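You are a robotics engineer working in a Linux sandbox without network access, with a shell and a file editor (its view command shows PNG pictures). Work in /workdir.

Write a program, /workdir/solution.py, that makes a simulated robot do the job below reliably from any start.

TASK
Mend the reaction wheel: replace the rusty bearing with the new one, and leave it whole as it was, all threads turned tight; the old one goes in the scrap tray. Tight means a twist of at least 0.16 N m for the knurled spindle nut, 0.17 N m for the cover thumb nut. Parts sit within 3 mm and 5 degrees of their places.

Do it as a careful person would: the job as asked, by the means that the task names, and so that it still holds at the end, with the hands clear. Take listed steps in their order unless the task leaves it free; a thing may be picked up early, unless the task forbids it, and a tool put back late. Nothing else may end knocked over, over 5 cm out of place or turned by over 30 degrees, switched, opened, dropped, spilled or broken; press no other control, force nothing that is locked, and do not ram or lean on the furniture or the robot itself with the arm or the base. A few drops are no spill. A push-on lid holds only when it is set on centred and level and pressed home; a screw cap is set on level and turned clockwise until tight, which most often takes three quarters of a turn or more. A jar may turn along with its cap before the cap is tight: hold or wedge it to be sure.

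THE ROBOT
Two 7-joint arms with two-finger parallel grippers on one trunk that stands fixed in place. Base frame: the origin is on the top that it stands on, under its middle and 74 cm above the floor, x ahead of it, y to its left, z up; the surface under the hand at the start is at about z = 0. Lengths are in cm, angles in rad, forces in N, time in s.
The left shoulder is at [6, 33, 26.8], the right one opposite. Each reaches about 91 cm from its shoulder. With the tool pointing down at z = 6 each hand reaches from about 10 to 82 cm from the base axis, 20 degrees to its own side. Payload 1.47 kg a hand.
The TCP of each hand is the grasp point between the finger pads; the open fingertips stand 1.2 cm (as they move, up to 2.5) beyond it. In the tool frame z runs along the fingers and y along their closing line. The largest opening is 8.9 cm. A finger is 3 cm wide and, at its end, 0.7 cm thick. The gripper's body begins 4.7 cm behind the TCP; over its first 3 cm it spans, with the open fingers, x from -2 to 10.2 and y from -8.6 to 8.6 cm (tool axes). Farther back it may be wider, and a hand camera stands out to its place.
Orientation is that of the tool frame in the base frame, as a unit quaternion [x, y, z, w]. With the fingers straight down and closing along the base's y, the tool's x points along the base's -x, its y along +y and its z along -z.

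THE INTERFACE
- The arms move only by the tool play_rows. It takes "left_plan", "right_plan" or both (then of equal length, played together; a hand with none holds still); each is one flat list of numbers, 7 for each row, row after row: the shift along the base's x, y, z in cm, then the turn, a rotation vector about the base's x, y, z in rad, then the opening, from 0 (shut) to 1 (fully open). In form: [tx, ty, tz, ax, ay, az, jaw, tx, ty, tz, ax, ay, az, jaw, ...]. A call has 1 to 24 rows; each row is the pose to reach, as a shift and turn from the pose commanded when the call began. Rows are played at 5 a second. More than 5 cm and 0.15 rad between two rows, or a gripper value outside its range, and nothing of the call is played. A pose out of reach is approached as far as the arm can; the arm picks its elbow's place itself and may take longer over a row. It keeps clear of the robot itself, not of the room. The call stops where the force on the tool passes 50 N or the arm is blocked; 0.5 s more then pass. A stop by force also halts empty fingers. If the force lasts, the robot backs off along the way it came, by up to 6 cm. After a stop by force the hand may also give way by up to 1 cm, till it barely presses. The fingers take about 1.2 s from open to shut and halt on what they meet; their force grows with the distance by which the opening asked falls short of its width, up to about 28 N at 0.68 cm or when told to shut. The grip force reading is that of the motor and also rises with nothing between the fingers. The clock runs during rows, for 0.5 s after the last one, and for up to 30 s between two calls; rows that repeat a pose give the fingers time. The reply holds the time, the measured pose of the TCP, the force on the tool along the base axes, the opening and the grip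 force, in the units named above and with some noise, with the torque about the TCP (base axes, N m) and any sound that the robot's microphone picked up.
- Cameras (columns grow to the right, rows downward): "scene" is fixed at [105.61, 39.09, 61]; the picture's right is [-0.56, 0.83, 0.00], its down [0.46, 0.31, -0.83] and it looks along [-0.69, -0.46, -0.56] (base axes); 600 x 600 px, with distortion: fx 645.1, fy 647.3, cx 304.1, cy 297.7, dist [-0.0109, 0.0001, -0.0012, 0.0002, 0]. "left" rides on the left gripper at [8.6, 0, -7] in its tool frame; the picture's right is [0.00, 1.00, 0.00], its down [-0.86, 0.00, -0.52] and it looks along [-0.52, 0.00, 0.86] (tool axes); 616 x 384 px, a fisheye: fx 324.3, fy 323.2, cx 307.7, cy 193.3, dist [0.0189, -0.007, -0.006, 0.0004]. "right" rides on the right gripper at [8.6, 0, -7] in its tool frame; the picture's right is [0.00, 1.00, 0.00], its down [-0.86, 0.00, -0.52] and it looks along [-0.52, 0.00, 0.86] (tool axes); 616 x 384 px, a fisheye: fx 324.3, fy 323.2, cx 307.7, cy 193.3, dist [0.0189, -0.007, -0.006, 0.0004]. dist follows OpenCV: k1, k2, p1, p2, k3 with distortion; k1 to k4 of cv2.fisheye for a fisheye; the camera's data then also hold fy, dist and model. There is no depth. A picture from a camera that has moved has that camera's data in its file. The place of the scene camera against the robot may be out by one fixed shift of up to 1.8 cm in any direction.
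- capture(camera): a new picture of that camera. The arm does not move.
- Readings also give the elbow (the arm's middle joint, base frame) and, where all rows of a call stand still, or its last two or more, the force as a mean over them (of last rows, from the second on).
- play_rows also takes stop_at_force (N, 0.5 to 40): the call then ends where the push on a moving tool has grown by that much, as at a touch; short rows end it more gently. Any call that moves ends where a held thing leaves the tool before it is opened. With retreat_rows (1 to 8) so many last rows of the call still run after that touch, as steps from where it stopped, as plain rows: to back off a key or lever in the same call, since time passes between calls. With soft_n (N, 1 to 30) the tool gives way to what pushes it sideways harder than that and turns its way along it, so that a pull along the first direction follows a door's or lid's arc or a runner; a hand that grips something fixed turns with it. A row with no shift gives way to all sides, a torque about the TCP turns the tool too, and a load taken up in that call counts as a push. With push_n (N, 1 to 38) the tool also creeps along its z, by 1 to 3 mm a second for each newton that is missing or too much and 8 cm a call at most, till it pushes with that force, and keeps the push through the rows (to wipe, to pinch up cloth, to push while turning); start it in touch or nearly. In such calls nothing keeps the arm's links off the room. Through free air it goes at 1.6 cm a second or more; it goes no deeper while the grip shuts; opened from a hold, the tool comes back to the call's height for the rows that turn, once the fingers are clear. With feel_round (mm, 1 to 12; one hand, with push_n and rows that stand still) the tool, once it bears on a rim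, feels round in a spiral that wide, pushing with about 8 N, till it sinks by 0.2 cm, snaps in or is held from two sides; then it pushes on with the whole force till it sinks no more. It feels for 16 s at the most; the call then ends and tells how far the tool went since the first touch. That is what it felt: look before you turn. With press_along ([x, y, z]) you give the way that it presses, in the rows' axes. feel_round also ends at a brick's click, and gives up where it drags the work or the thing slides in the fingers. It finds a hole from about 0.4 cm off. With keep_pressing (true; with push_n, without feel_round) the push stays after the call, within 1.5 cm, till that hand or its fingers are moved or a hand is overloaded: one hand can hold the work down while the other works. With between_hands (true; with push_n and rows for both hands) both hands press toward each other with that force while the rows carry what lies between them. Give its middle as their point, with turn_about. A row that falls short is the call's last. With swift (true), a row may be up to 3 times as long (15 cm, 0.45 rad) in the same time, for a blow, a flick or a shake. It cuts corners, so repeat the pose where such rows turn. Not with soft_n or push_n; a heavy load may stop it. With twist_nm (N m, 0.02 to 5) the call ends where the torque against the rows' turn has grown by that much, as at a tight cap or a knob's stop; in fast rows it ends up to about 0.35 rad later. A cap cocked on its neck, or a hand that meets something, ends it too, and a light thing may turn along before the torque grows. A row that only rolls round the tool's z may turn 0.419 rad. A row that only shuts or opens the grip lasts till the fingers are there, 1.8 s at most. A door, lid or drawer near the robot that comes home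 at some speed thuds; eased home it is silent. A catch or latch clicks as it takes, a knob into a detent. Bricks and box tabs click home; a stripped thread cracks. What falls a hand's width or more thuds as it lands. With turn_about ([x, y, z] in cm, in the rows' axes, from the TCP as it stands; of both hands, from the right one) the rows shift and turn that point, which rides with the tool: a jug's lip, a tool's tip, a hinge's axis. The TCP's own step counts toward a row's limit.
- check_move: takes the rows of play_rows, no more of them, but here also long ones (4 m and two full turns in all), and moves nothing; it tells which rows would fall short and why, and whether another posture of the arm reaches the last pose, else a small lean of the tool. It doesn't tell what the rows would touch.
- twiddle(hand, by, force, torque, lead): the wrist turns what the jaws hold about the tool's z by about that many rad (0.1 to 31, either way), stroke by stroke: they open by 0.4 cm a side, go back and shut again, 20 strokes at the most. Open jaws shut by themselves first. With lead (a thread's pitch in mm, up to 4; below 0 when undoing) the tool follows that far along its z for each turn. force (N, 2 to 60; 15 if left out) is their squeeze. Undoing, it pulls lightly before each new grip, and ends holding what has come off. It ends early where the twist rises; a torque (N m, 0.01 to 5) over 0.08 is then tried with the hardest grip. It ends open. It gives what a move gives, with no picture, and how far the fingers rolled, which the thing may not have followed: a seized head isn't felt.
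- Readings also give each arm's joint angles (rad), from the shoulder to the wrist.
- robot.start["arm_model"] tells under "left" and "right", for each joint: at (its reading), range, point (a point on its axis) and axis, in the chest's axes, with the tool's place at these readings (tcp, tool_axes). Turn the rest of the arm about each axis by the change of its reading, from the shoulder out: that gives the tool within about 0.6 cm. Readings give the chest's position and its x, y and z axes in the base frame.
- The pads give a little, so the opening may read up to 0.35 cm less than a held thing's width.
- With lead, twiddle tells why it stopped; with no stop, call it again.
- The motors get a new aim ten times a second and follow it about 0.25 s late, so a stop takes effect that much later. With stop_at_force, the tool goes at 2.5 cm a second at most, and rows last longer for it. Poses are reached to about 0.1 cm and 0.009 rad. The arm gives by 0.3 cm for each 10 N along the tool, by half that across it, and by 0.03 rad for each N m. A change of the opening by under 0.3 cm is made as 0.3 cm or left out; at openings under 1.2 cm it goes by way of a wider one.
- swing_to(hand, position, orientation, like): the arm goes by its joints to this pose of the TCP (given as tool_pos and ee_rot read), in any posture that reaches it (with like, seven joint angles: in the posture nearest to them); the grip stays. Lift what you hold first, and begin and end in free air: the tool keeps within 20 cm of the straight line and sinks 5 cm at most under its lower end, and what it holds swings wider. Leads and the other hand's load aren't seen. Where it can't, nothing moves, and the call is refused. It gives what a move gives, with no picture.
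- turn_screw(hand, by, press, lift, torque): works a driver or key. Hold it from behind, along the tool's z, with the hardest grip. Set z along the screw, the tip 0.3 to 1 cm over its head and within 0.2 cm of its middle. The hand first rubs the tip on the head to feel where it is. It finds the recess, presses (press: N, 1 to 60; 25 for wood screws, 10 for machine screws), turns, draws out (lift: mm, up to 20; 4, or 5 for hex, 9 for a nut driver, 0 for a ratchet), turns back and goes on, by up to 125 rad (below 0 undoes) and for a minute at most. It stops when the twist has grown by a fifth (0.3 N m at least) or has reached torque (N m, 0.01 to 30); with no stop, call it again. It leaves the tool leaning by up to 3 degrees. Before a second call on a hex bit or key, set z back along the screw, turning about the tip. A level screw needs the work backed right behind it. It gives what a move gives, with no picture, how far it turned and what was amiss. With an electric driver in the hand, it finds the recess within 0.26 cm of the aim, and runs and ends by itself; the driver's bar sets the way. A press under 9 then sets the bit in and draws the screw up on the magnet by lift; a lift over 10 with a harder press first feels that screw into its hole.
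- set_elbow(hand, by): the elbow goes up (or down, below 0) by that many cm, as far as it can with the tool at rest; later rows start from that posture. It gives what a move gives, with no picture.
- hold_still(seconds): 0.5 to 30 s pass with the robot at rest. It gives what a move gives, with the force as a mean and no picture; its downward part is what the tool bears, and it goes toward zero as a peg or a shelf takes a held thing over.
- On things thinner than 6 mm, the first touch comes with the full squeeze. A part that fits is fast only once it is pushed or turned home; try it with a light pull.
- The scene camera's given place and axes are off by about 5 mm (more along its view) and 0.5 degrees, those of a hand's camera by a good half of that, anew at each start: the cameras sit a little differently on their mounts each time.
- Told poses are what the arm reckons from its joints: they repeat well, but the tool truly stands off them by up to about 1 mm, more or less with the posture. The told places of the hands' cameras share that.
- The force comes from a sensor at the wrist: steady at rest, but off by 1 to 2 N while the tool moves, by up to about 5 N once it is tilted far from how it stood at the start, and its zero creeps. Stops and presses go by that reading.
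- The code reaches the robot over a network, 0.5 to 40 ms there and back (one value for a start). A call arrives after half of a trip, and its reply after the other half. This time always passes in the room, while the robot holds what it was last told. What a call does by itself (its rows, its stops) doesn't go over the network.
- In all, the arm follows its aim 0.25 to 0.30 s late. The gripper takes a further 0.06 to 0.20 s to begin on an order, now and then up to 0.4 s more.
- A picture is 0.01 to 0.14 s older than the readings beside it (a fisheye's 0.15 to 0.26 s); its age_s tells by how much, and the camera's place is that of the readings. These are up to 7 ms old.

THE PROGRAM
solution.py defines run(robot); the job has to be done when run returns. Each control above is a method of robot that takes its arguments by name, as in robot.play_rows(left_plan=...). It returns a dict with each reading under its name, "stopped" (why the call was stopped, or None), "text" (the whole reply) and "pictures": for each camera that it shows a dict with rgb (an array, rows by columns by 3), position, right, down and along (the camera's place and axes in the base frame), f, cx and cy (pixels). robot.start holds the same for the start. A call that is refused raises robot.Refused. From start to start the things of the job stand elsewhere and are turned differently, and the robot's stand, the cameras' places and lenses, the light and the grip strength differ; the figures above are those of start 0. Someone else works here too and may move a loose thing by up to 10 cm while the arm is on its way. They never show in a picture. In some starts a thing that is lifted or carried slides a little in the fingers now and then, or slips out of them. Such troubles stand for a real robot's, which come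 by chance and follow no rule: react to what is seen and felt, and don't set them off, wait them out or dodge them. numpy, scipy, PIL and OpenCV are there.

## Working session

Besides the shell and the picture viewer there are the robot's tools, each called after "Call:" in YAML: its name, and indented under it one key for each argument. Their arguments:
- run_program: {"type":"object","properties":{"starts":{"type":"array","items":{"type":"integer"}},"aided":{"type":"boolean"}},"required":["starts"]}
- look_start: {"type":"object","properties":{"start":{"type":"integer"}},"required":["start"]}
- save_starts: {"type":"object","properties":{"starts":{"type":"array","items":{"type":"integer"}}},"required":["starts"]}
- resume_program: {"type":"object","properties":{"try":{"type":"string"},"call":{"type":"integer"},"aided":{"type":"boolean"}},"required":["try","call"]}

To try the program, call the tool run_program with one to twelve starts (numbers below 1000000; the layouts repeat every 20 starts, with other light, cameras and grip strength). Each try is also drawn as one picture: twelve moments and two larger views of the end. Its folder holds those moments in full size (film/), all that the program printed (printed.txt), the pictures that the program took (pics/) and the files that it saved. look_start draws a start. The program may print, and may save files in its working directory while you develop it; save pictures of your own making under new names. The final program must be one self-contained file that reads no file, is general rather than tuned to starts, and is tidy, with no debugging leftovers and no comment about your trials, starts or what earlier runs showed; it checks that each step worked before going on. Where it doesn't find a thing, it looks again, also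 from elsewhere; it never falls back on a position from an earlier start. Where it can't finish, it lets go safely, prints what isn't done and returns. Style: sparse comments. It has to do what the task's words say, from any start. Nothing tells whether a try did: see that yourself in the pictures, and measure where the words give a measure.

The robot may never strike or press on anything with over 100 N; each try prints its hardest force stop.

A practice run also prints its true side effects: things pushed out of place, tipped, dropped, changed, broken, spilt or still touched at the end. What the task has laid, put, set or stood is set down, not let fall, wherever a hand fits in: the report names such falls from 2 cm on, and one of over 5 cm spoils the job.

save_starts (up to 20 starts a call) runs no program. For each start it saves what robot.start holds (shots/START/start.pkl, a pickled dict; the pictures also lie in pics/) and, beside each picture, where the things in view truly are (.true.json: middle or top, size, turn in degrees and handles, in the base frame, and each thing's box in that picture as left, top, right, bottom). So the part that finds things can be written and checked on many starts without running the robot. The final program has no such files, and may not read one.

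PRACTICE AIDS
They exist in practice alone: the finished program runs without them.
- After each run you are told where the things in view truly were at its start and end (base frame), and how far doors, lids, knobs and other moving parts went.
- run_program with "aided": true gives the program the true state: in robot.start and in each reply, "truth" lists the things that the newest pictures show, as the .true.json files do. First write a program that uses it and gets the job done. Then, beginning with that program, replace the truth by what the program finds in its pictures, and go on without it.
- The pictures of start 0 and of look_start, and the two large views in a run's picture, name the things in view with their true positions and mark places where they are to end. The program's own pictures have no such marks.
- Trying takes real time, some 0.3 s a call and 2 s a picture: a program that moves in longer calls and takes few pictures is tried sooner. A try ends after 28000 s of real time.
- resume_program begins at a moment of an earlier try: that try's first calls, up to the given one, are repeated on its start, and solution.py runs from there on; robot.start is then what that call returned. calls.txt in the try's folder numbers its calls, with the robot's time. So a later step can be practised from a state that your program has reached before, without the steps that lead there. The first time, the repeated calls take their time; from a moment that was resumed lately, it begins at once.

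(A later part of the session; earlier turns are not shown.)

```bash
cd /workdir && cat src/d_parts.py
```

```text
def outline(corners, z):
    return [((*a, z), (*b, z)) for a, b in zip(corners, corners[1:] + corners[:1])]


def round_shape(solids, circles):
    return Shape([(0, 0, *s) for s in solids], [(0, 0, *c) for c in circles], spacing=0.2)


def whole_shape(solids, circles):
    """A turned part as seen from any side."""
    rims = [(radius, z) for radius, *ends in solids for z in ends]
    return Shape([(0, 0, *s) for s in solids], [(0, 0, *c) for c in rims + circles], spacing=0.2, flanks=True)


EAR = [(5.5, 1.12), (7.95, 1.12), (7.95, -1.12), (5.5, -1.12)]
WHEEL = Shape(
    solids=[(0, 0, 5.38, 0, 5.55), (0, 0, 2.25, 5.5, 8.5)]
    + [(s * STUD_SPAN, 0, 1.15, 6.3, 7.55) for s in EITHER]
    + [(s * x, 0, 1.35, 0, 5.55) for s in EITHER for x in (5.8, 6.9)],
    circles=[(0, 0, 5.43, 5.55), (0, 0, 2.3, 8.55)]
    + [(s * STUD_SPAN, 0, r, 7.6) for s in EITHER for r in (1.16, 0.315)]
    + [(s * 8.21, t * 5.7, 0.21, 1.05) for s in EITHER for t in EITHER],
    lines=outline([(8.97, 6.52), (-8.97, 6.52), (-8.97, -6.52), (8.97, -6.52)], 0.97))


class Part:
    """A loose part. Heights count from its underside; `place` is the middle of that underside.

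    width, grip: the opening and the TCP's height that hold it; waist: the middle of its widest stretch;
    seat_z, start_z, entry_z: its height when fitted, on the start of its thread and on the tip of its pin;
    underside: edges that show only from below; ring_width: the width of a ring there that can be gripped.
    """

    pitch = ring_width = 0.0
    underside = None
    keyed = reversible = False

    def __init__(self):
        self.place, self.axes, self.seat = None, np.eye(3), None
        self.seated, self.unseen = False, 0

    @property
    def centre(self):
        return self.place + self.axes[:, 2] * self.height / 2

    @property
    def tilt(self):
        return math.acos(np.clip(self.axes[2, 2], -1, 1))

    @property
    def large(self):
        return self.radius > 2

    @property
    def standing(self):
        return self.tilt < 0.01 and self.place[2] < 0.28

    @property
    def on_head(self):
        return self.tilt > 2.4

    def flipped(self, place, axes):
        return place + axes[:, 2] * self.height, axes * (1, -1, -1)

    def rest_at(self, fit):
        """Takes the fit's pose; where that is nearly upright, on its side or upside down, quite so."""
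        centre, self.axes = fit.place + fit.axes[:, 2] * self.height / 2, fit.axes
        quarters = round(fit.tilt / (PI / 2))
        rest = quarters * PI / 2 - fit.tilt
        if abs(rest) < (0.08 if self.large else 0.22):
            self.axes = turn(rest * ray(bearing_of(fit.axes[:, 2]) + PI / 2)) @ fit.axes
            on_table = self.radius if quarters == 1 else self.height / 2
            centre = at(centre, on_table) if abs(centre[2] - on_table) < 0.28 else centre
        self.place = centre - self.axes[:, 2] * self.height / 2

    def on_axis(self, fit, wheel_yaw):
        """Whether this fit puts the part on its spindle or studs."""
        twisted = self.keyed and abs(wrap(fit.yaw - wheel_yaw, PI)) > 0.05
        return gap(fit.place, self.seat) < 0.4 and fit.place[2] < self.entry_z - 0.1 and not twisted

    def skin(self, tone):
        """How well a colour suits the part's outside."""
        return self.colour(tone)

    def face(self):
        """Points on top of the part that have its colour."""
        radius, z = self.colour_ring
        return np.array([at(radius * ray(a), z) for a in np.arange(16) * PI / 8])


class ThumbNut(Part):
    name, radius, height, width, grip, waist = "thumb nut", 1.2, 2.0, 2.35, 2.95, 1.35
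    seat_z, entry_z, start_z, pitch = 5.6, 6.8, 6.2, 0.1
    shape = round_shape([(1.15, 0.7, 2.0)], [(1.14, 2.0), (0.315, 2.0)])
    body = whole_shape([(0.65, 0, 0.7), (1.18, 0.7, 2.0)], [(0.42, 0), (0.315, 2.0)])
    underside = round_shape([(0.65, 0, 0.7), (1.18, 0.7, 2.0)], [(0.65, 0), (0.65, 0.7)])
    colour_ring = (0.8, 2.0)

    @staticmethod
    def colour(tone):
        return np.clip((tone[..., 0] - tone[..., 1:].max(-1) - 0.05) / 0.4, 0, 1) ** 0.5 * (
            tone[..., 1] - tone[..., 2] < 0.5 * (tone[..., 0] - tone[..., 1]))


class SpindleNut(Part):
    name, radius, height, width, grip, waist = "spindle nut", 1.4, 1.5, 2.77, 2.65, 0.86
    seat_z, entry_z, start_z, pitch = 6.25, 7.3, 7.15, 0.15
    shape = round_shape([(1.35, 0, 1.5)], [(1.4, 1.5), (0.5, 1.5)])
    body = whole_shape([(0.85, 0, 0.23), (1.38, 0.23, 1.5)], [(0.61, 0), (0.5, 1.5)])
    underside = round_shape([(0.85, 0, 0.23), (1.38, 0.23, 1.5)], [(0.85, 0), (0.85, 0.23)])
    colour_ring = (0.95, 1.5)

    @staticmethod
    def colour(tone):
        return np.clip((0.6 - np.ptp(tone, axis=-1)) / 0.2, 0, 1)


class Cover(Part):
    name, radius, height, width, grip, waist = "cover", 7.9, 3.3, 4.95, 3.0, 0.18
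    seat_z, entry_z, keyed = 5.2, 6.8, True
    shape = round_shape([(2.3, 0.4, 3.3)], [(5.43, 0.35), (2.3, 3.35)])
    ears = Shape(
        solids=shape.solids,
        circles=[(s * STUD_SPAN, 0, 0.335, 0.37) for s in EITHER],
        lines=[line for s in EITHER for line in outline([(s * x, y) for x, y in EAR], 0.37)[:3]],
        spacing=0.15)
    body = whole_shape([(5.43, 0, 0.35), (2.35, 0.35, 3.35)], [])
    colour_ring = (4.0, 0.4)
    colour = staticmethod(paleness)


class Flywheel(Part):
    name, radius, height, width, grip, waist = "flywheel", 4.5, 3.1, 3.59, 4.25, 0.8
    seat_z, entry_z, ring_width = 3.15, 7.3, 4.08
    shape = round_shape([(1.72, 1.6, 3.1)], [(4.52, 1.6), (1.72, 3.1), (0.55, 3.1)])
    body = whole_shape([(4.52, 0, 1.6), (1.72, 1.6, 3.1)], [(0.55, 3.1), (3.7, 0)])
    underside = round_shape([(4.52, 0, 1.6)], [(3.7, 0)])
    colour_ring = (3.2, 1.6)

    @staticmethod
    def colour(tone):
        return np.clip((tone[..., 0] - tone[..., 2] - 0.3) / 0.4, 0, 1)


class Bearing(Part):
    radius, height, width, grip, waist = 1.6, 1.4, 3.19, 2.6, 0.7
    seat_z, entry_z, reversible = 3.0, 7.3, True
    shape = round_shape([(1.55, 0, 1.4)], [(1.6, 1.4), (1.37, 1.4), (0.84, 1.4), (0.57, 1.4)])
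    body = whole_shape([(1.6, 0, 1.4)], [(radius, z) for radius in (1.37, 0.84, 0.57) for z in (0, 1.4)])
    colour_ring = (1.08, 1.4)


class NewBearing(Bearing):
    name = "new bearing"
    colour = staticmethod(blueness)

    def skin(self, tone):
        return np.maximum(blueness(tone), SpindleNut.colour(tone))


class OldBearing(Bearing):
    name = "rusty bearing"
    colour_ring = (1.5, 1.3)

    @staticmethod
    def colour(tone):
        return np.clip((tone[..., 0] - tone[..., 1]) / 0.15, 0, 1) * (1 - redness(tone) * 0.6)


def colour_share(shots, part, place, axes):
    views = [tones(shot, place + part.face() @ axes.T) for shot in shots]
    return sum((part.colour(tone) * seen).sum() for tone, seen in views) / (sum(seen.sum() for _, seen in views) + 1)


def ring_score(shot, part, patch, base):
    """How well the edges round each point of the patch match the part's circles."""
    circles = [(radius, z) for x, y, radius, z in part.shape.circles if x == y == 0]
    total = 0.0
    for z in {z for _, z in circles}:
        tone, seen = tones(shot, patch.points(base + z))
        down, right = np.gradient(cv2.GaussianBlur(tone, (0, 0), 0.7), patch.step, axis=(0, 1))
        xx, yy, xy = (right * right).sum(-1), (down * down).sum(-1), (right * down).sum(-1)
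        scale = seen / (xx + yy + 0.3)
        radii = [r for r, height in circles if height == z]
        x, y = patch.stencil(max(radii) + 2 * patch.step)
        far = np.hypot(x, y) + 1e-9
        rings = [np.maximum(1 - np.abs(far - r) / patch.step, 0) for r in radii]
        ring = sum(r / r.sum() for r in rings) / far ** 2
        for image, kernel in ((xx - yy, x * x - y * y), (2 * xy, 2 * x * y)):
            total = total + cv2.filter2D((image * scale).astype(np.float32), -1, (ring * kernel).astype(np.float32))
    return total / len(circles)


def with_ears(shots, part, fit, span=PI / 2):
    """The fit, turned to match the ears if the part has any; None where they do not show."""
    if fit is None or not part.keyed:
        return fit
    ears = max((Fit(shots, part.ears, fit.place, fit.axes @ about_z(twist), [0.06, 0.06, 0.03, 0, 0, 0.04], (4, 3, 2, 1.5))
                for twist in np.arange(-span, span, 0.05)), key=lambda f: f.support * min(f.count / 30, 1))
    fit.axes, fit.yaw = ears.axes, ears.yaw
    return fit if ears.support > 0.35 else None


def find_standing(shots, part, near, span, bases, allowed, lift):
    """The fit of a part standing at one of the given heights within `span` of a point, or None."""
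    patch = Patch(near, span + part.radius, 0.1 if span < 9 and not part.large else 0.14)
    options = []
    for base in bases:
        score = sum(ring_score(shot, part, patch, base) for shot in shots) / len(shots)
        radius, z = part.colour_ring
        tint = patch.ring_mean(patch.agreed(shots, base + z, part.colour), radius - 0.15, radius + 0.15)
        score = score * np.minimum(tint / 0.5, 1) * (patch.away(near) <= span)
        options += [(value, at(xy, base)) for xy, value in patch.peaks(score, 1.0, 4, 0.08)]
    options = [place for _, place in sorted(options, key=lambda o: -o[0]) if allowed(place + part.height / 2 * UP)]
    fits = [Fit(shots, part.shape, place, np.eye(3), [0.3, 0.3, lift, 0, 0, 0],
                (4, 3, 2, 1.5) if part.large else (2.5, 2, 1.5)) for place in options[:4]]
    fits = [f for f in fits if f.support > 0.4 and f.count > 25 and colour_share(shots, part, f.place, f.axes) > 0.35]
    return with_ears(shots, part, max(fits, key=lambda f: f.support, default=None))


def blobs(shots, part, near, span):
    """Points in space round which all shots show a patch of the part's size and colour."""
    size = min(part.radius, 5.0)
    patch = Patch(near, span + 2 * size, max(0.2 * size, span / 80))
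    found = []
    for z in np.arange(0.8, 9.1, max(0.7, 0.3 * size)):
        total, views = 0.0, 0
        for shot in shots:
            tone, seen = tones(shot, patch.points(z))
            core, halo = patch.ring_mean(tone, 0, 0.75 * size), patch.ring_mean(tone, 1.35 * size, 1.8 * size)
            unrest = np.sqrt(np.abs(patch.ring_mean(tone ** 2, 1.35 * size, 1.8 * size) - halo ** 2).sum(-1))
            contrast = np.sqrt(np.abs(patch.ring_mean(tone ** 2, 0, 0.75 * size) - 2 * core * halo + halo ** 2).sum(-1))
            score = patch.ring_mean(part.skin(tone), 0, 0.75 * size) * contrast / (contrast + unrest + 0.15)
            total, views = total + seen * np.log(score + 0.05), views + seen
        score = np.exp((total - 0.7) / (views + 0.3)) * (patch.away(near) <= span) * (views > 1)
        found += [(value, at(xy, z)) for xy, value in patch.peaks(score, size, 8, 0.15)]
    kept = []
    for _, point in sorted(found, key=lambda f: -f[0]):
        if all(norm(point - other) > 0.9 * size for other in kept):
            kept.append(point)
    return kept


def outline_score(shots, part, centres, ups, margin):
    """For many poses at once: how sharply the pictures change across the part's outline, if that is above the table."""
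    radii, heights = np.array([(radius, z - part.height / 2) for _, _, radius, z in part.body.circles]).T
    angles = np.arange(20) * PI / 10
    total, count = 0.0, 4.0
    for shot in shots:
        _, _, (_, right, down) = np.linalg.svd([centres.mean(0) - shot.eye])
        outward = np.outer(np.cos(angles), right) + np.outer(np.sin(angles), down)
        along = ups @ outward.T
        across = np.sqrt(np.maximum(1 - along ** 2, 1e-6))
        rim = (along[..., None] * heights + across[..., None] * radii).argmax(-1)
        points = (centres[:, None] + (heights[rim] - radii[rim] * along / across)[..., None] * ups[:, None]
                  + (radii[rim] / across)[..., None] * outward)
        (inner, seen), (outer, _) = (tones(shot, points + s * margin * outward) for s in (-1, 1))
        edge = 1 - np.exp(-np.linalg.norm(inner - outer, axis=-1) / 0.35)
        total = total + (edge * (0.2 + 0.8 * part.skin(inner)) * seen).sum(1)
        count = count + seen.sum(1)
    lowest = centres[:, 2] + (ups[:, 2:] * heights - np.hypot(ups[:, :1], ups[:, 1:2]) * radii).min(1)
    return total / count + 0.4 * np.minimum(lowest + 0.15, 0)


def inside_score(shots, part, centres, ups):
    """For many poses at once: how well the near end shows a dark bore, and the flank streaks along the axis."""
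    total, count = 0.0, 0.3
    for shot in shots:
        sight = shot.eye - centres.mean(0)
        facing = ups @ sight / norm(sight)
        side = np.cross(ups, sight)
        side /= np.linalg.norm(side, axis=1, keepdims=True)
        frames = part.radius * np.stack([np.cross(side, ups), side], 1)
        spokes, arc = (np.c_[np.cos(a), np.sin(a)] @ frames for a in (np.arange(8) * PI / 4, np.linspace(-0.9, 0.9, 14)))
        ends = (centres + np.sign(facing)[:, None] * part.height / 2 * ups)[:, None]
        (bore, seen), (ring, _) = (tones(shot, ends + share * spokes) for share in (0.22, 0.68))
        darker = (1 - np.exp(-np.maximum((ring - bore).max(-1), 0) / 0.6)) * part.colour(ring)
        upper, lower = (tones(shot, (centres + (part.waist - part.height / 2 + by) * ups)[:, None] + arc)[0] for by in (0.4, -0.4))
        around, along = np.abs(np.diff(upper + lower, axis=1)).mean((1, 2)) / 2, np.abs(upper - lower).mean((1, 2))
        streaks = np.maximum(around - 0.7 * along, 0) / (around + 0.04)
        bore_share = np.minimum(np.abs(facing) / 0.7, 1)
        flank_share = np.clip((0.85 - np.abs(facing)) / 0.3, 0, 1)
        total = total + seen.mean(1) * (0.7 * bore_share * darker.mean(1) + flank_share * streaks)
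        count = count + seen.mean(1)
    return total / count


def likeliest_pose(shots, part, centre):
    """Narrows clouds of poses round a point, one for each way to lie, down to the best: (score, waist, up)."""
    chance, size = np.random.default_rng(0), min(part.radius, 4.0)
    lying = [(ray(angle), -ray(angle)) for angle in np.arange(4) * PI / 4]
    ups, kept = (np.array([[UP, UP]]), 30) if part.large else (np.array([(UP, -UP), *lying]), 8)
    centres = centre + 0 * ups
    centres[1:, :, 2] = max(centre[2], part.radius)
    for spread in (0.4, 0.25, 0.15, 0.09, 0.06, 0.04):
        centres, ups = (np.repeat(cloud, 20 if spread < 0.4 else 20 * kept, 1) for cloud in (centres, ups))
        centres += chance.normal(0, 0.75 * spread * size, ups.shape)
        ups += chance.normal(0, (1.2 if part.large else 0.7) * spread, ups.shape)
        ups /= np.linalg.norm(ups, axis=-1, keepdims=True)
        poses = centres.reshape(-1, 3), ups.reshape(-1, 3)
        score = outline_score(shots, part, *poses, max(0.8 * spread * size, 0.13))
        score = (score if part.large else score + inside_score(shots, part, *poses)).reshape(len(ups), -1)
        best = np.arange(len(ups))[:, None], np.argsort(-score)[:, :kept]
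        score, centres, ups = score[best], centres[best], ups[best]
    best = score[:, 0].argmax(), 0
    return score[best], centres[best] + (part.waist - part.height / 2) * ups[best], ups[best]


def frame_on(up):
    """The least turn that takes the vertical to this direction."""
    return turn(math.acos(np.clip(up[2], -1, 1)) * ray(bearing_of(up) + PI / 2))


def fit_body(shots, part, waist, up):
    return Fit(shots, part.body, waist - part.waist * up, frame_on(up), [0.3] * 3 + [0.15] * 3,
               (6, 4, 3, 2, 1.5) if part.large else (3, 2.5, 2, 1.5))


def shows_underside(shots, part, fit):
    return part.underside and Fit(shots, part.underside, fit.place, fit.axes, [0.05] * 3 + [0] * 3, (2, 1.5)).support > 0.3


def right_way_up(shots, part, waist, up):
    """The fit of a part whose axis is roughly known, but not which end of it is the top."""
    best = max((fit_body(shots, part, waist, u) for u in (up, -up, UP, -UP)), key=lambda f: f.support)
    twin = fit_body(shots, part, best.place + part.waist * best.axes[:, 2], -best.axes[:, 2])
    if part.reversible or abs(best.axes[2, 2]) < 0.3:
        return max(best, twin, key=lambda f: f.support)
    upright, on_head = sorted((best, twin), key=lambda f: f.tilt)
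    return on_head if shows_underside(shots, part, on_head) else upright


def find_fallen(shots, part, near, span, allowed):
    """The fit of a part that lies anyhow within `span` of a point, or None."""
    points = [point for point in blobs(shots, part, near, span) if allowed(point)][:8]
    guesses = [likeliest_pose(shots, part, point) for point in points]
    guesses = [(score, waist, up) for score, waist, up in guesses if score > 0.35 and allowed(waist)]
    guesses.sort(key=lambda guess: -fit_body(shots, part, *guess[1:]).support - 0.2 * guess[0])
    fits = [(right_way_up(shots, part, waist, up), score) for score, waist, up in guesses[:3]]
    fit, _ = max(fits, key=lambda f: f[0].support + 0.3 * f[1], default=(None, 0))
    return with_ears(shots, part, fit) if fit and fit.support > 0.3 else None


def fit_held(shots, part, shape, place, axes):
    """The fit of a part in the fingers, where it may have slid."""
    leeway = [0.2, 0.2, 0.4, 0.06, 0.06, 0] if part.large else [0.12, 0.12, 0.25, 0, 0, 0]
    fits = [Fit(shots, shape, place - slide * UP, axes, leeway, (7,) * part.large + (5, 4, 3, 2, 1.5))
            for slide in np.arange(-0.25, min(part.height, 2.6), 0.25)]
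    return max(fits, key=lambda f: f.support - 0.08 * norm(f.place - place))
```

```bash
cd /workdir && cat src/e_arm.py src/f_room.py
```

```text
LEANS = (-0.5, 0.9)


class Pose:
    """A tool pose: the TCP, the camera side's direction (not wrapped), and a lean of the fingers that way."""

    def __init__(self, place, heading, lean=0.0):
        self.place, self.heading, self.lean = np.array(place, float), float(heading), float(lean)

    @property
    def axes(self):
        return about_z(self.heading) @ turn([0, -self.lean, 0]) @ np.diag([1.0, -1.0, -1.0])

    def moved(self, shift):
        return Pose(self.place + shift, self.heading, self.lean)

    def raised(self, by):
        return self.moved(by * UP)

    def at_height(self, z):
        return Pose(at(self.place, z), self.heading, self.lean)

    def rolled_to(self, heading):
        return Pose(self.place, heading, self.lean)

    def shifted(self, aside=0.0, ahead=0.0):
        return self.moved(self.axes @ (aside, 0, ahead))

    def lowest_tip(self, width):
        return self.place[2] - finger_reach(width) * math.cos(self.lean) - 1.5 * abs(math.sin(self.lean))

    def resembles(self, other):
        return abs(self.heading - other.heading) < 0.5 and abs(self.lean - other.lean) < 0.1 and gap(self.place, other.place) < 2

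    def toward(self, other, step=4.0, swing=0.13, pivot=None):
        """Rows from here to the other pose: straight, or curving round a pivot."""
        a, b = (np.array([*p.place, p.heading, p.lean]) for p in (self, other))
        length, angle = norm(b[:3] - a[:3]), norm(b[3:] - a[3:])
        if pivot is not None:
            for q in a, b:
                q[:2] = gap(q, pivot), bearing_of(q[:2] - pivot[:2])
            length = norm([b[0] - a[0], max(a[0], b[0]) * (b[1] - a[1]), b[2] - a[2]])
        count = max(1, math.ceil(max(length / step, angle / swing) - 1e-6))
        rows = [a + (b - a) * (i + 1) / count for i in range(count)]
        return [Pose(q[:3] if pivot is None else at(pivot + q[0] * ray(q[1]), q[2]), q[3], q[4]) for q in rows]


def plain_grip(part, heading, lean, slant):
    """Holds the part by its axis at a slant to it, with the fingertips as deep as without a slant."""
    tip, own = finger_reach(part.width), Pose(UP, heading, lean - slant).axes
    rise = part.grip - tip + tip * math.cos(slant) + 1.4 * abs(math.sin(slant))
    back = (rise - part.height + 0.4) * math.tan(slant)
    return Pose(part.centre - (rise - part.height / 2) * own[:, 2] - back * own[:, 0], heading, lean)


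def tumbled_grip(part, heading, width, turning=False):
    """Holds a small part that lies on its side or its head; `turning` leaves room for a quarter turn."""
    now, then = (part.height - part.waist, part.radius) if part.on_head else (part.radius, part.waist)
    deep, aside, leans = now - 0.2, 0.0, np.array(LEANS)
    if turning:
        deep, aside = np.linalg.solve(np.c_[np.cos(leans), -np.sin(leans)], (now - 0.15, then) - 1.5 * np.abs(np.sin(leans)))
    return Pose(part.place + part.waist * part.axes[:, 2], heading, leans[0] * turning).shifted(aside, deep - finger_reach(width))


def headings_along(line, azimuth):
    return [azimuth + wrap(bearing_of(line) - azimuth, PI) + k * PI for k in (-1, 0, 1)]


def side_grips(part, azimuth):
    """(cost, pose) for the ways to take a part across its axis."""
    up, headings = part.axes[:, 2] * (-1 if part.on_head else 1), list(azimuth + np.arange(-2.1, 2.2, 0.3))
    if up[2] < 0.999:
        headings += headings_along(up, azimuth)
    if part.keyed:
        headings += headings_along(part.axes[:, 0], azimuth)
    for heading in headings:
        skew, along = abs(up @ ray(heading + PI / 2)), math.atan2(-up @ ray(heading), up[2])
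        if skew > 0.17:
            continue
        cost = 10 * skew + 3 * (part.keyed and abs(part.axes[:, 0] @ ray(heading + PI / 2)) > 0.02)
        if part.tilt > 0.7 and not part.large:
            for aside in 0, -1.1, 1.1:
                yield cost + 6 + 2 * abs(aside), tumbled_grip(part, heading, part.width).shifted(aside)
            if along < 0 or part.on_head:
                yield cost, tumbled_grip(part, heading, part.width, True)
            continue
        loose = itertools.product((0, 0.2, 0.35, 0.5, 0.7, -0.2, -0.35), (0, -0.9, 0.9))
        for slant, aside in [(0, 0)] if part.seated or part.on_head else loose:
            if LEANS[0] < along + slant < LEANS[1]:
                yield (cost + 4 * bool(slant or aside) + 4 * abs(slant) + 2 * abs(aside),
                       plain_grip(part, heading, along + slant, slant).shifted(aside))


def end_grips(part, azimuth):
    """(cost, pose) for the ways to take a small part that lies on its side by its two ends."""
    middle = (part.height / 2 - part.waist) * part.axes[:, 2]
    for heading, aside in itertools.product(headings_along(np.cross(UP, part.axes[:, 2]), azimuth), (0, -0.9, 0.9)):
        pose = tumbled_grip(part, heading, part.height).shifted(aside)
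        yield 2 * abs(aside), Pose(pose.place + middle, heading)


def rough_grips(part, azimuth):
    """(cost, pose) for the ways to pinch a small part without regard to how it lies."""
    floor = part.centre[2] - part.radius * math.sin(part.tilt) - part.height / 2 * abs(math.cos(part.tilt))
    for roll, lean, aside in itertools.product(np.arange(-2.1, 2.2, 0.15), (0, 0.35, 0.7, -0.35), (0, -1, 1)):
        pose = Pose(part.centre, azimuth + roll, lean).shifted(aside)
        ahead = (pose.lowest_tip(part.width) - floor - 0.25) / math.cos(lean)
        if ahead + finger_reach(part.width) > 0.3:
            yield 4 * abs(lean) + abs(aside), pose.shifted(ahead=ahead)


def kinds_of_grip(part):
    """(grips, the part's width between the fingers, their play on the way down), the best kind first."""
    if part.large and part.tilt > 1.2:
        return [(side_grips, part.ring_width, 0.6)] if part.on_head and part.ring_width else []
    across = [(side_grips, part.width, play) for play in ((2.2, 1.0) if part.standing else (1.2, 0.7))]
    return across + [(end_grips, part.height, 1.0)] if abs(part.axes[2, 2]) < 0.3 else across


class Load:
    """A held part and its pose in the tool frame."""

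    def __init__(self, part, width=None):
        self.part, self.width = part, width or part.width
        self.offset, self.axes = part.grip * UP, np.diag([1.0, -1.0, -1.0])

    def note(self, arm, place, axes):
        """Takes over a pose in the room, squared up and centred as the pads leave it."""
        centre, axes = (place + axes[:, 2] * self.part.height / 2 - arm.place) @ arm.axes, arm.axes.T @ axes
        up = axes[:, 2] * ((0, 1, 0) if abs(axes[1, 2]) > 0.7 else (1, 0, 1))
        up /= norm(up)
        self.offset, self.axes = centre * (1, 0, 1) - up * self.part.height / 2, turn(np.cross(axes[:, 2], up)) @ axes
        return self

    @property
    def lean(self):
        """The lean of the tool at which the part is level; a quarter turn where it is held by its ends."""
        lean = PI / 2 if abs(self.axes[1, 2]) > 0.7 else math.atan2(self.axes[0, 2], -self.axes[2, 2])
        return lean if abs(lean) > 0.02 else 0.0

    @property
    def askew(self):
        return abs(self.lean) > 0.06 or abs(self.offset[0]) > 0.4 or self.offset[2] > self.part.grip + 0.8

    def resting(self):
        """The lean at which to lay the part down, as near to upright as can be, and its underside's height then."""
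        part = self.part
        for quarters, z in ((0, 0.0), (1, part.radius), (-1, part.radius), (2, part.height)):
            lean = wrap(self.lean - quarters * PI / 2)
            if LEANS[0] - 0.1 < lean < LEANS[1] + 0.25 or part.large:
                break
        return float(np.clip(lean, *LEANS)), z

    def pose_for(self, place, heading, lean=None):
        pose = Pose(place, heading, self.lean if lean is None else lean)
        pose.place = pose.place - pose.axes @ self.offset
        return pose

    def heading_for(self, yaw):
        return yaw - bearing_of(Pose(UP, 0, self.lean).axes @ self.axes[:, 0])


class Arm:
    OPEN = 8.88

    def __init__(self, robot, name):
        self.robot, self.name = robot, name
        self.side = 1 if name == "left" else -1
        self.shoulder = np.array([6.0, 33.0 * self.side, 26.8])
        self.mount, self.calibrated = np.zeros(6), False
        self.opening, self.load = self.OPEN, None
        self.home = [*robot.start[f"{name}_joint angles"][:6], 0.0]
        self.read(robot.start)
        self.aim_at_reading()

    def read(self, reply):
        def value(key):
            return reply[f"{self.name}_{key}"]

        self.place, self.axes = np.array(value("tool_pos")), Rotation.from_quat(value("ee_rot")).as_matrix()
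        self.force = np.array(reply.get(f"{self.name}_mean force", value("wrist_force")))
        self.width, self.elbow = value("grip_width"), np.array(value("elbow"))
        self.bend, self.roll = value("joint angles")[5], self.side * value("joint angles")[6]

    def aim_at_reading(self):
        guess = self.azimuth(self.place) + self.roll
        heading = guess + wrap(bearing_of(self.axes[:, 1]) + PI / 2 - guess)
        self.pose = Pose(self.place, heading, math.atan2(self.axes[:, 2] @ ray(heading), -self.axes[2, 2]))
        self.aim_place, self.aim_axes = self.place, self.axes

    def azimuth(self, point):
        return bearing_of(np.asarray(point)[:2] - self.shoulder[:2])

    def roll_for(self, pose):
        return pose.heading - self.azimuth(pose.place)

    def strain(self, pose):
        """A cost for rolling far, and for leaning outward, which straightens the wrist."""
        roll = abs(self.roll_for(pose))
        return 0.4 * roll + 10 * max(pose.lean - 0.4, 0) * max(1.3 - roll, 0)

    def polar(self, radius, azimuth, z, roll=0.0):
        return Pose(at(self.shoulder + radius * ray(azimuth), z), azimuth + roll)

    def wrist(self, pose):
        fingers, out = pose.axes[:, 2], ray(self.azimuth(pose.place))
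        return pose.place - 24.7 * fingers - 7.6 * (out - (out @ fingers) * fingers)

    def in_range(self, pose):
        wrist = self.wrist(pose) - self.shoulder
        clear_of_other = gap(pose.place, self.shoulder * (1, -1, 1)) > 19
        return 10.3 < norm(wrist) < 62.5 and norm(wrist[:2]) > 7.5 and wrist @ ray(self.azimuth(pose.place)) > 4 and clear_of_other

    def forearm(self, pose):
        """Points along the forearm, with the elbow taken to stand high."""
        wrist = self.wrist(pose)
        way = wrist - self.shoulder
        span = min(norm(way), 64.0)
        rise = math.acos(np.clip((29.8 ** 2 + span ** 2 - 35.1 ** 2) / (2 * 29.8 * span), -1, 1))
        rise += math.atan2(way[2], math.hypot(way[0], way[1]))
        elbow = self.shoulder + 29.8 * (math.cos(rise) * ray(bearing_of(way)) + math.sin(rise) * UP)
        return wrist + (elbow - wrist) * np.array([[0.0], [0.2], [0.4], [0.7]])

    def plan(self, poses, openings):
        rows, before = [], np.zeros(3)
        for pose, opening in zip(poses, openings):
            swing = rotvec(pose.axes @ self.aim_axes.T)
            other_way = swing * (1 - 2 * PI / max(norm(swing), 1e-9))
            before = min(swing, other_way, key=lambda v: norm(v - before)) if norm(swing) > 0.1 else swing
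            rows += [*(pose.place - self.aim_place), *before, min(opening / self.OPEN, 1.0)]
        return [float(v) for v in rows]

    def can_follow(self, poses):
        poses = poses[::-1][::len(poses) // 20 + 1][::-1]
        try:
            reply = self.robot.check_move(**{f"{self.name}_plan": self.plan(poses, [self.opening] * len(poses))})
        except self.robot.Refused:
            return False
        return "fall short" not in reply["text"]

    def play(self, poses, openings=None, **options):
        """Goes through the poses. Returns whether a stop that the options asked for ended it."""
        openings = openings or [self.opening] * len(poses)
        for i in range(0, len(poses), 24):
            rows = slice(i, i + 24)
            reply = self.robot.play_rows(**{f"{self.name}_plan": self.plan(poses[rows], openings[rows])}, **options)
            if self.played(reply, poses[rows], openings[rows][-1], "push_n" in options):
                return True
        return False

    def played(self, reply, poses, opening, pressed=False):
        start, stop = self.pose, reply["stopped"] or ""
        fell_short = "out of reach" in reply["text"]
        self.read(reply)
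        self.opening = opening
        if "on the row's line" in stop:
            way = poses[-1].place - start.place
            place = start.place + way * ((self.place - start.place) @ way) / (way @ way)
            self.pose = Pose(place, start.heading, start.lean)
            self.aim_place = place
        elif stop or fell_short or pressed:
            self.aim_at_reading()
        else:
            self.pose = poses[-1]
            self.aim_place, self.aim_axes = self.pose.place, self.pose.axes
        if self.load and ("left the tool" in stop or self.width < self.load.width - 1.0):
            part, self.load = self.load.part, None
            part.place, part.axes, part.seated = at(self.place, 0), np.eye(3), False
            raise Slipped(f"the {part.name} slipped out of the fingers")
        if "passed its limit" in stop or "blocked" in stop:
            raise Bumped(f"the {self.name} arm met something")
        if fell_short:
            raise OutOfReach(f"the {self.name} arm fell short")
        return bool(stop)

    def go(self, pose, step=4.0, rest=0):
        self.play(self.pose.toward(pose, step) + [pose] * rest)

    def settle(self, pose, within=0.055):
        """Goes to the pose and trims away what the readings show to be left over."""
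        self.go(pose, 2.5, rest=1)
        for _ in range(5):
            miss, twist = pose.place - self.place, rotvec(pose.axes @ self.axes.T)
            if norm(miss * (1, 1, 0.4)) < within and norm(twist) < 0.007:
                break
            self.aim_place, self.aim_axes = self.aim_place - 0.7 * miss, turn(-0.7 * twist) @ self.aim_axes
            self.play([pose, pose])

    def feel_to(self, z, force, step=0.2):
        """Moves straight up or down to a height; returns whether it met resistance first."""
        return self.play(self.pose.toward(self.pose.at_height(z), step), stop_at_force=force)

    def set_opening(self, opening):
        self.play([self.pose], [opening])

    def twist(self, by, torque, pitch):
        """Turns what lies between the fingers clockwise. Returns whether it stood still under the torque."""
        reply = self.robot.twiddle(hand=self.name, by=by, force=60, torque=torque, lead=10 * pitch)
        self.read(reply)
        self.aim_at_reading()
        self.opening = self.width
        return "rose to the torque" in (reply["stopped"] or "") and abs(float(reply["fingers rolled"])) < 0.08

    def reset_posture(self):
        """Goes high up and swings by the joints into the posture that the arm began with."""
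        with contextlib.suppress(OutOfReach):
            self.go(self.pose.at_height(34))
        goal = self.polar(np.clip(gap(self.place, self.shoulder), 30, 48), self.azimuth(self.place), 36)
        if self.place[2] > 25:
            self.read(self.robot.swing_to(hand=self.name, position=goal.place.tolist(), like=self.home,
                                          orientation=Rotation.from_matrix(goal.axes).as_quat().tolist()))
            self.aim_at_reading()

    def pause(self):
        self.read(self.robot.hold_still(seconds=0.5))
        return self.force

    def look(self):
        self.pause()
        picture = self.robot.capture(camera=self.name)["pictures"][self.name]
        return Shot(picture, self.place, self.axes, self.width, self.mount)

    def tend_elbow(self, goal):
        """Keeps the elbow high, except for a goal so near the shoulder that it is reached only with the elbow out."""
        by = 25 * (self.elbow[2] < self.forearm(self.pose)[-1, 2] - 6)
        if norm(self.wrist(goal) - self.shoulder) < 13.2:
            by = self.shoulder[2] - 3 - self.elbow[2] if gap(self.place, goal.place) < 3 else by
        if abs(by) > 2:
            with contextlib.suppress(self.robot.Refused):
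                self.read(self.robot.set_elbow(hand=self.name, by=by))


def play_together(robot, paths):
    count = max(map(len, paths.values()))
    for i in range(0, count, 24):
        rows = {arm: (path + path[-1:] * (count - len(path)))[i:i + 24] for arm, path in paths.items()}
        reply = robot.play_rows(**{f"{arm.name}_plan": arm.plan(poses, [arm.opening] * 24) for arm, poses in rows.items()})
        for arm in rows:
            arm.read(reply)
            arm.aim_at_reading()
        for arm, poses in rows.items():
            arm.played(reply, poses, arm.opening)


class Block:
    """An upright box with rounded corners that stands on the table; with `wall`, a hollow one."""

    def __init__(self, centre, top, radius=0.0, half=(0.0, 0.0), yaw=0.0, wall=np.inf):
        self.centre, self.frame = at(centre, 0), about_z(yaw)
        self.top, self.radius, self.half, self.wall = top, radius, half, wall

    def distance(self, points):
        x, y, z = np.moveaxis((points - self.centre) @ self.frame, -1, 0)
        side = beyond(np.abs(x) - self.half[0], np.abs(y) - self.half[1]) - self.radius
        return beyond(np.maximum(side, -side - self.wall), z - self.top)


STAND_BAR = Block((0, 0), 11, 1.0, (7, 1.5))
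ROBOT_BLOCKS = [STAND_BAR, Block((0, 0), 8, 4.8), Block((-3, 0), 70, 1.8, (3, 0)),
                *(Block((6, 33 * s), top, radius) for s in EITHER for top, radius in ((3, 6.5), (32, 4.8)))]


def hand_balls(width):
    """Balls (x, y, z, radius) in the tool frame that fill the hand."""
    half, tip = width / 2, finger_reach(width)
    finger = [(x, half + 0.45, tip - 0.55, 0.6) for x in (-0.9, 0, 0.9)]
    finger += [(x, half + 0.7, tip - 2.2, 0.95) for x in (-0.7, 0.7)]
    finger += [(0, half + 1.2, tip - 4.5, 1.7), (0, half + 1.9, -5.8, 2.2)]
    body = [(0, 0, -7.2, 2.6), (8.3, 0, -7.3, 2.7), (8.6, 0, -9.5, 2.8), (5, 0, -12, 2.5),
            (0, 0, -11.5, 4.6), (0, 0, -17, 5.5), (0, 0, -23, 5.5)]
    return np.array([(x, s * y, z, r) for x, y, z, r in finger for s in EITHER] + body)


class Room:
    """What is known to stand on the table."""

    def __init__(self, parts):
        self.parts = parts
        self.wheel, self.wheel_yaw, self.tray, self.tray_yaw, self.leaflet = None, 0.0, None, 0.0, None

    def wheel_blocks(self):
        if self.wheel is None:
            return []
        studs = [self.wheel + s * STUD_SPAN * ray(self.wheel_yaw) for s in EITHER]
        return [Block(self.wheel, 1.0, 0, (9, 6.5), self.wheel_yaw), Block(self.wheel, 5.2, 5.4, wall=0.45),
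                Block(self.wheel, 2.9, 3.1), Block(self.wheel, 7.3, 0.6), *(Block(stud, 6.8, 0.4) for stud in studs),
                *(Block(stud, 5.2, 0, (1.4, 1.1), self.wheel_yaw) for stud in studs)]

    def over_plate(self, point):
        return self.wheel_blocks()[0].distance(at(point, 0)) < 0

    @staticmethod
    def part_blocks(part):
        if part.tilt > 0.15:
            return [Block(part.centre, part.centre[2] + part.radius * math.sin(part.tilt) + 0.7, part.radius + 0.2)]
        z = part.place[2]
        ears = [Block(part.place, z + 0.37, 0, EAR[1], bearing_of(part.axes[:, 0]))] * part.keyed
        return ears + [Block(part.place, z + top, radius) for _, _, radius, _, top in part.body.solids]

    def obstacles(self, without=()):
        """`without` may name parts, blocks, and "wheel" for the wheel with all that sits on it."""
        found = ROBOT_BLOCKS + ([self.leaflet] if self.leaflet else [])
        if "wheel" not in without:
            found += self.wheel_blocks()
        if self.tray is not None:
            found += [Block(self.tray, TRAY[2], 0, (TRAY[0] / 2, TRAY[1] / 2), self.tray_yaw, 0.3)]
        for part in self.parts:
            if part.place is not None and part not in without and not (part.seated and "wheel" in without):
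                found += self.part_blocks(part)
        return [o for o in found if o not in without]

    def in_tray(self, place):
        return (np.abs((place - self.tray) @ about_z(self.tray_yaw))[:2] < np.array(TRAY[:2]) / 2 - 1.0).all()

    def clearances(self, arm, poses, width, without=()):
        """The gap between the hand with its load and the nearest obstacle, for each pose."""
        balls = hand_balls(width)
        if arm.load:
            part, without = arm.load.part, [*without, arm.load.part]
            rim = [at((part.radius - 0.4) * k * ray(a), 0.4) for a in np.arange(16) * PI / 8 for k in (0.5, 1)]
            balls = np.vstack([balls, np.c_[arm.load.offset + np.array(rim) @ arm.load.axes.T, [0.4] * len(rim)]])
        points = np.array([pose.place + balls[:, :3] @ pose.axes.T for pose in poses])
        forearms, obstacles = np.array([arm.forearm(pose) for pose in poses]), self.obstacles(without)
        return np.min([(o.distance(points) - balls[:, 3]).min(1) for o in obstacles]
                      + [o.distance(forearms).min(1) - 5.5 for o in obstacles if o not in ROBOT_BLOCKS], axis=0)

    def ways(self, arm, start, goal):
        """(cost, stops, pivot) for ways up, across and down; the hand rolls as it goes, or at one of some places."""
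        def carried(pose, place):
            return Pose(place, arm.azimuth(place) + arm.roll_for(pose), pose.lean)

        for lift, sloped, pivot in itertools.product((0, 2.5, 5, 9, 15, 24), (False, True), (None, arm.shoulder)):
            a, b = (p.raised(lift) if sloped else p.at_height(max(start.place[2], goal.place[2]) + lift) for p in (start, goal))
            cost, z = lift + 2 * sloped + 0.3 * (pivot is not None), min(a.place[2], b.place[2])
            yield cost, [start, a, b, goal], pivot
            places = [(0.6, a.place), (0.6, b.place), (3, at(self.wheel, z))]
            places += [(5, a.place + 10 * ray(angle)) for angle in np.arange(6) * PI / 3]
            for extra, place in places:
                yield cost + extra, [start, a, carried(a, place), carried(b, place), b, goal], pivot

    def lowered(self, arm, rows, without):
        """The rows sunk toward the height of their lower end, wherever there is room under the load."""
        rows = [arm.pose, *rows]
        heights = np.array([row.place[2] for row in rows])
        lows = heights.copy()
        for z in np.arange(min(heights[0], heights[-1]), heights.max(), 0.8)[::-1]:
            poses = [row.at_height(z) for row in rows]
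            free = (self.clearances(arm, poses, arm.width, without) > 1.8) & list(map(arm.in_range, poses))
            lows = np.where(ndimage.minimum_filter1d(free, 3) & (lows < z + 0.81), np.minimum(z, lows), lows)
        lows[[0, -1]] = heights[[0, -1]]
        apart = np.abs(np.arange(len(rows)) - np.arange(len(rows))[:, None])
        return [row.at_height(z) for row, z in zip(rows, np.minimum((lows - 3.0 * apart).max(1), heights))][1:]

    def route(self, arm, goal, without=()):
        """Rows that take the hand to the goal, as low as is safe; or None."""
        start = arm.pose
        width = arm.width if arm.load else arm.opening
        ends = self.clearances(arm, [start, goal], width, without)
        refusals = 0
        for _, stops, pivot in sorted(self.ways(arm, start, goal), key=lambda way: way[0]):
            legs = [(p, q) for p, q in zip(stops, stops[1:])
                    if norm(q.place - p.place) + abs(q.heading - p.heading) + abs(q.lean - p.lean) > 1e-6]
            fine = [start] + [r for p, q in legs for r in p.toward(q, 1.5, 0.15, pivot)]
            needed = np.full(len(fine), 1.5)
            for end, margin in zip((start, goal), ends):
                near = np.array([gap(p.place, end.place) < 3 for p in fine])
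                needed[near] = np.minimum(needed[near], margin - 0.2)
            between = [p for p in fine if min(norm(p.place - start.place), norm(p.place - goal.place)) > 2]
            if arm.in_range(start) and arm.in_range(goal) and not all(map(arm.in_range, between[::2])):
                continue
            if (self.clearances(arm, fine, width, without) < needed).any():
                continue
            rows = [start] * (not legs)
            for p, q in legs:
                rolling = norm(q.place - p.place) + abs(q.lean) + abs(p.lean) < 1e-6 and not arm.load
                rows += [p] * (rolling and not rows)
                rows += p.toward(q, 3.4 if arm.load else 4.2, 0.4 if rolling else 0.13, pivot) + [q]
            for choice in [self.lowered(arm, rows, without)] * bool(arm.load) + [rows]:
                if arm.can_follow(choice):
                    return choice
            refusals += 1
            if refusals > 7:
                break
        return None
```

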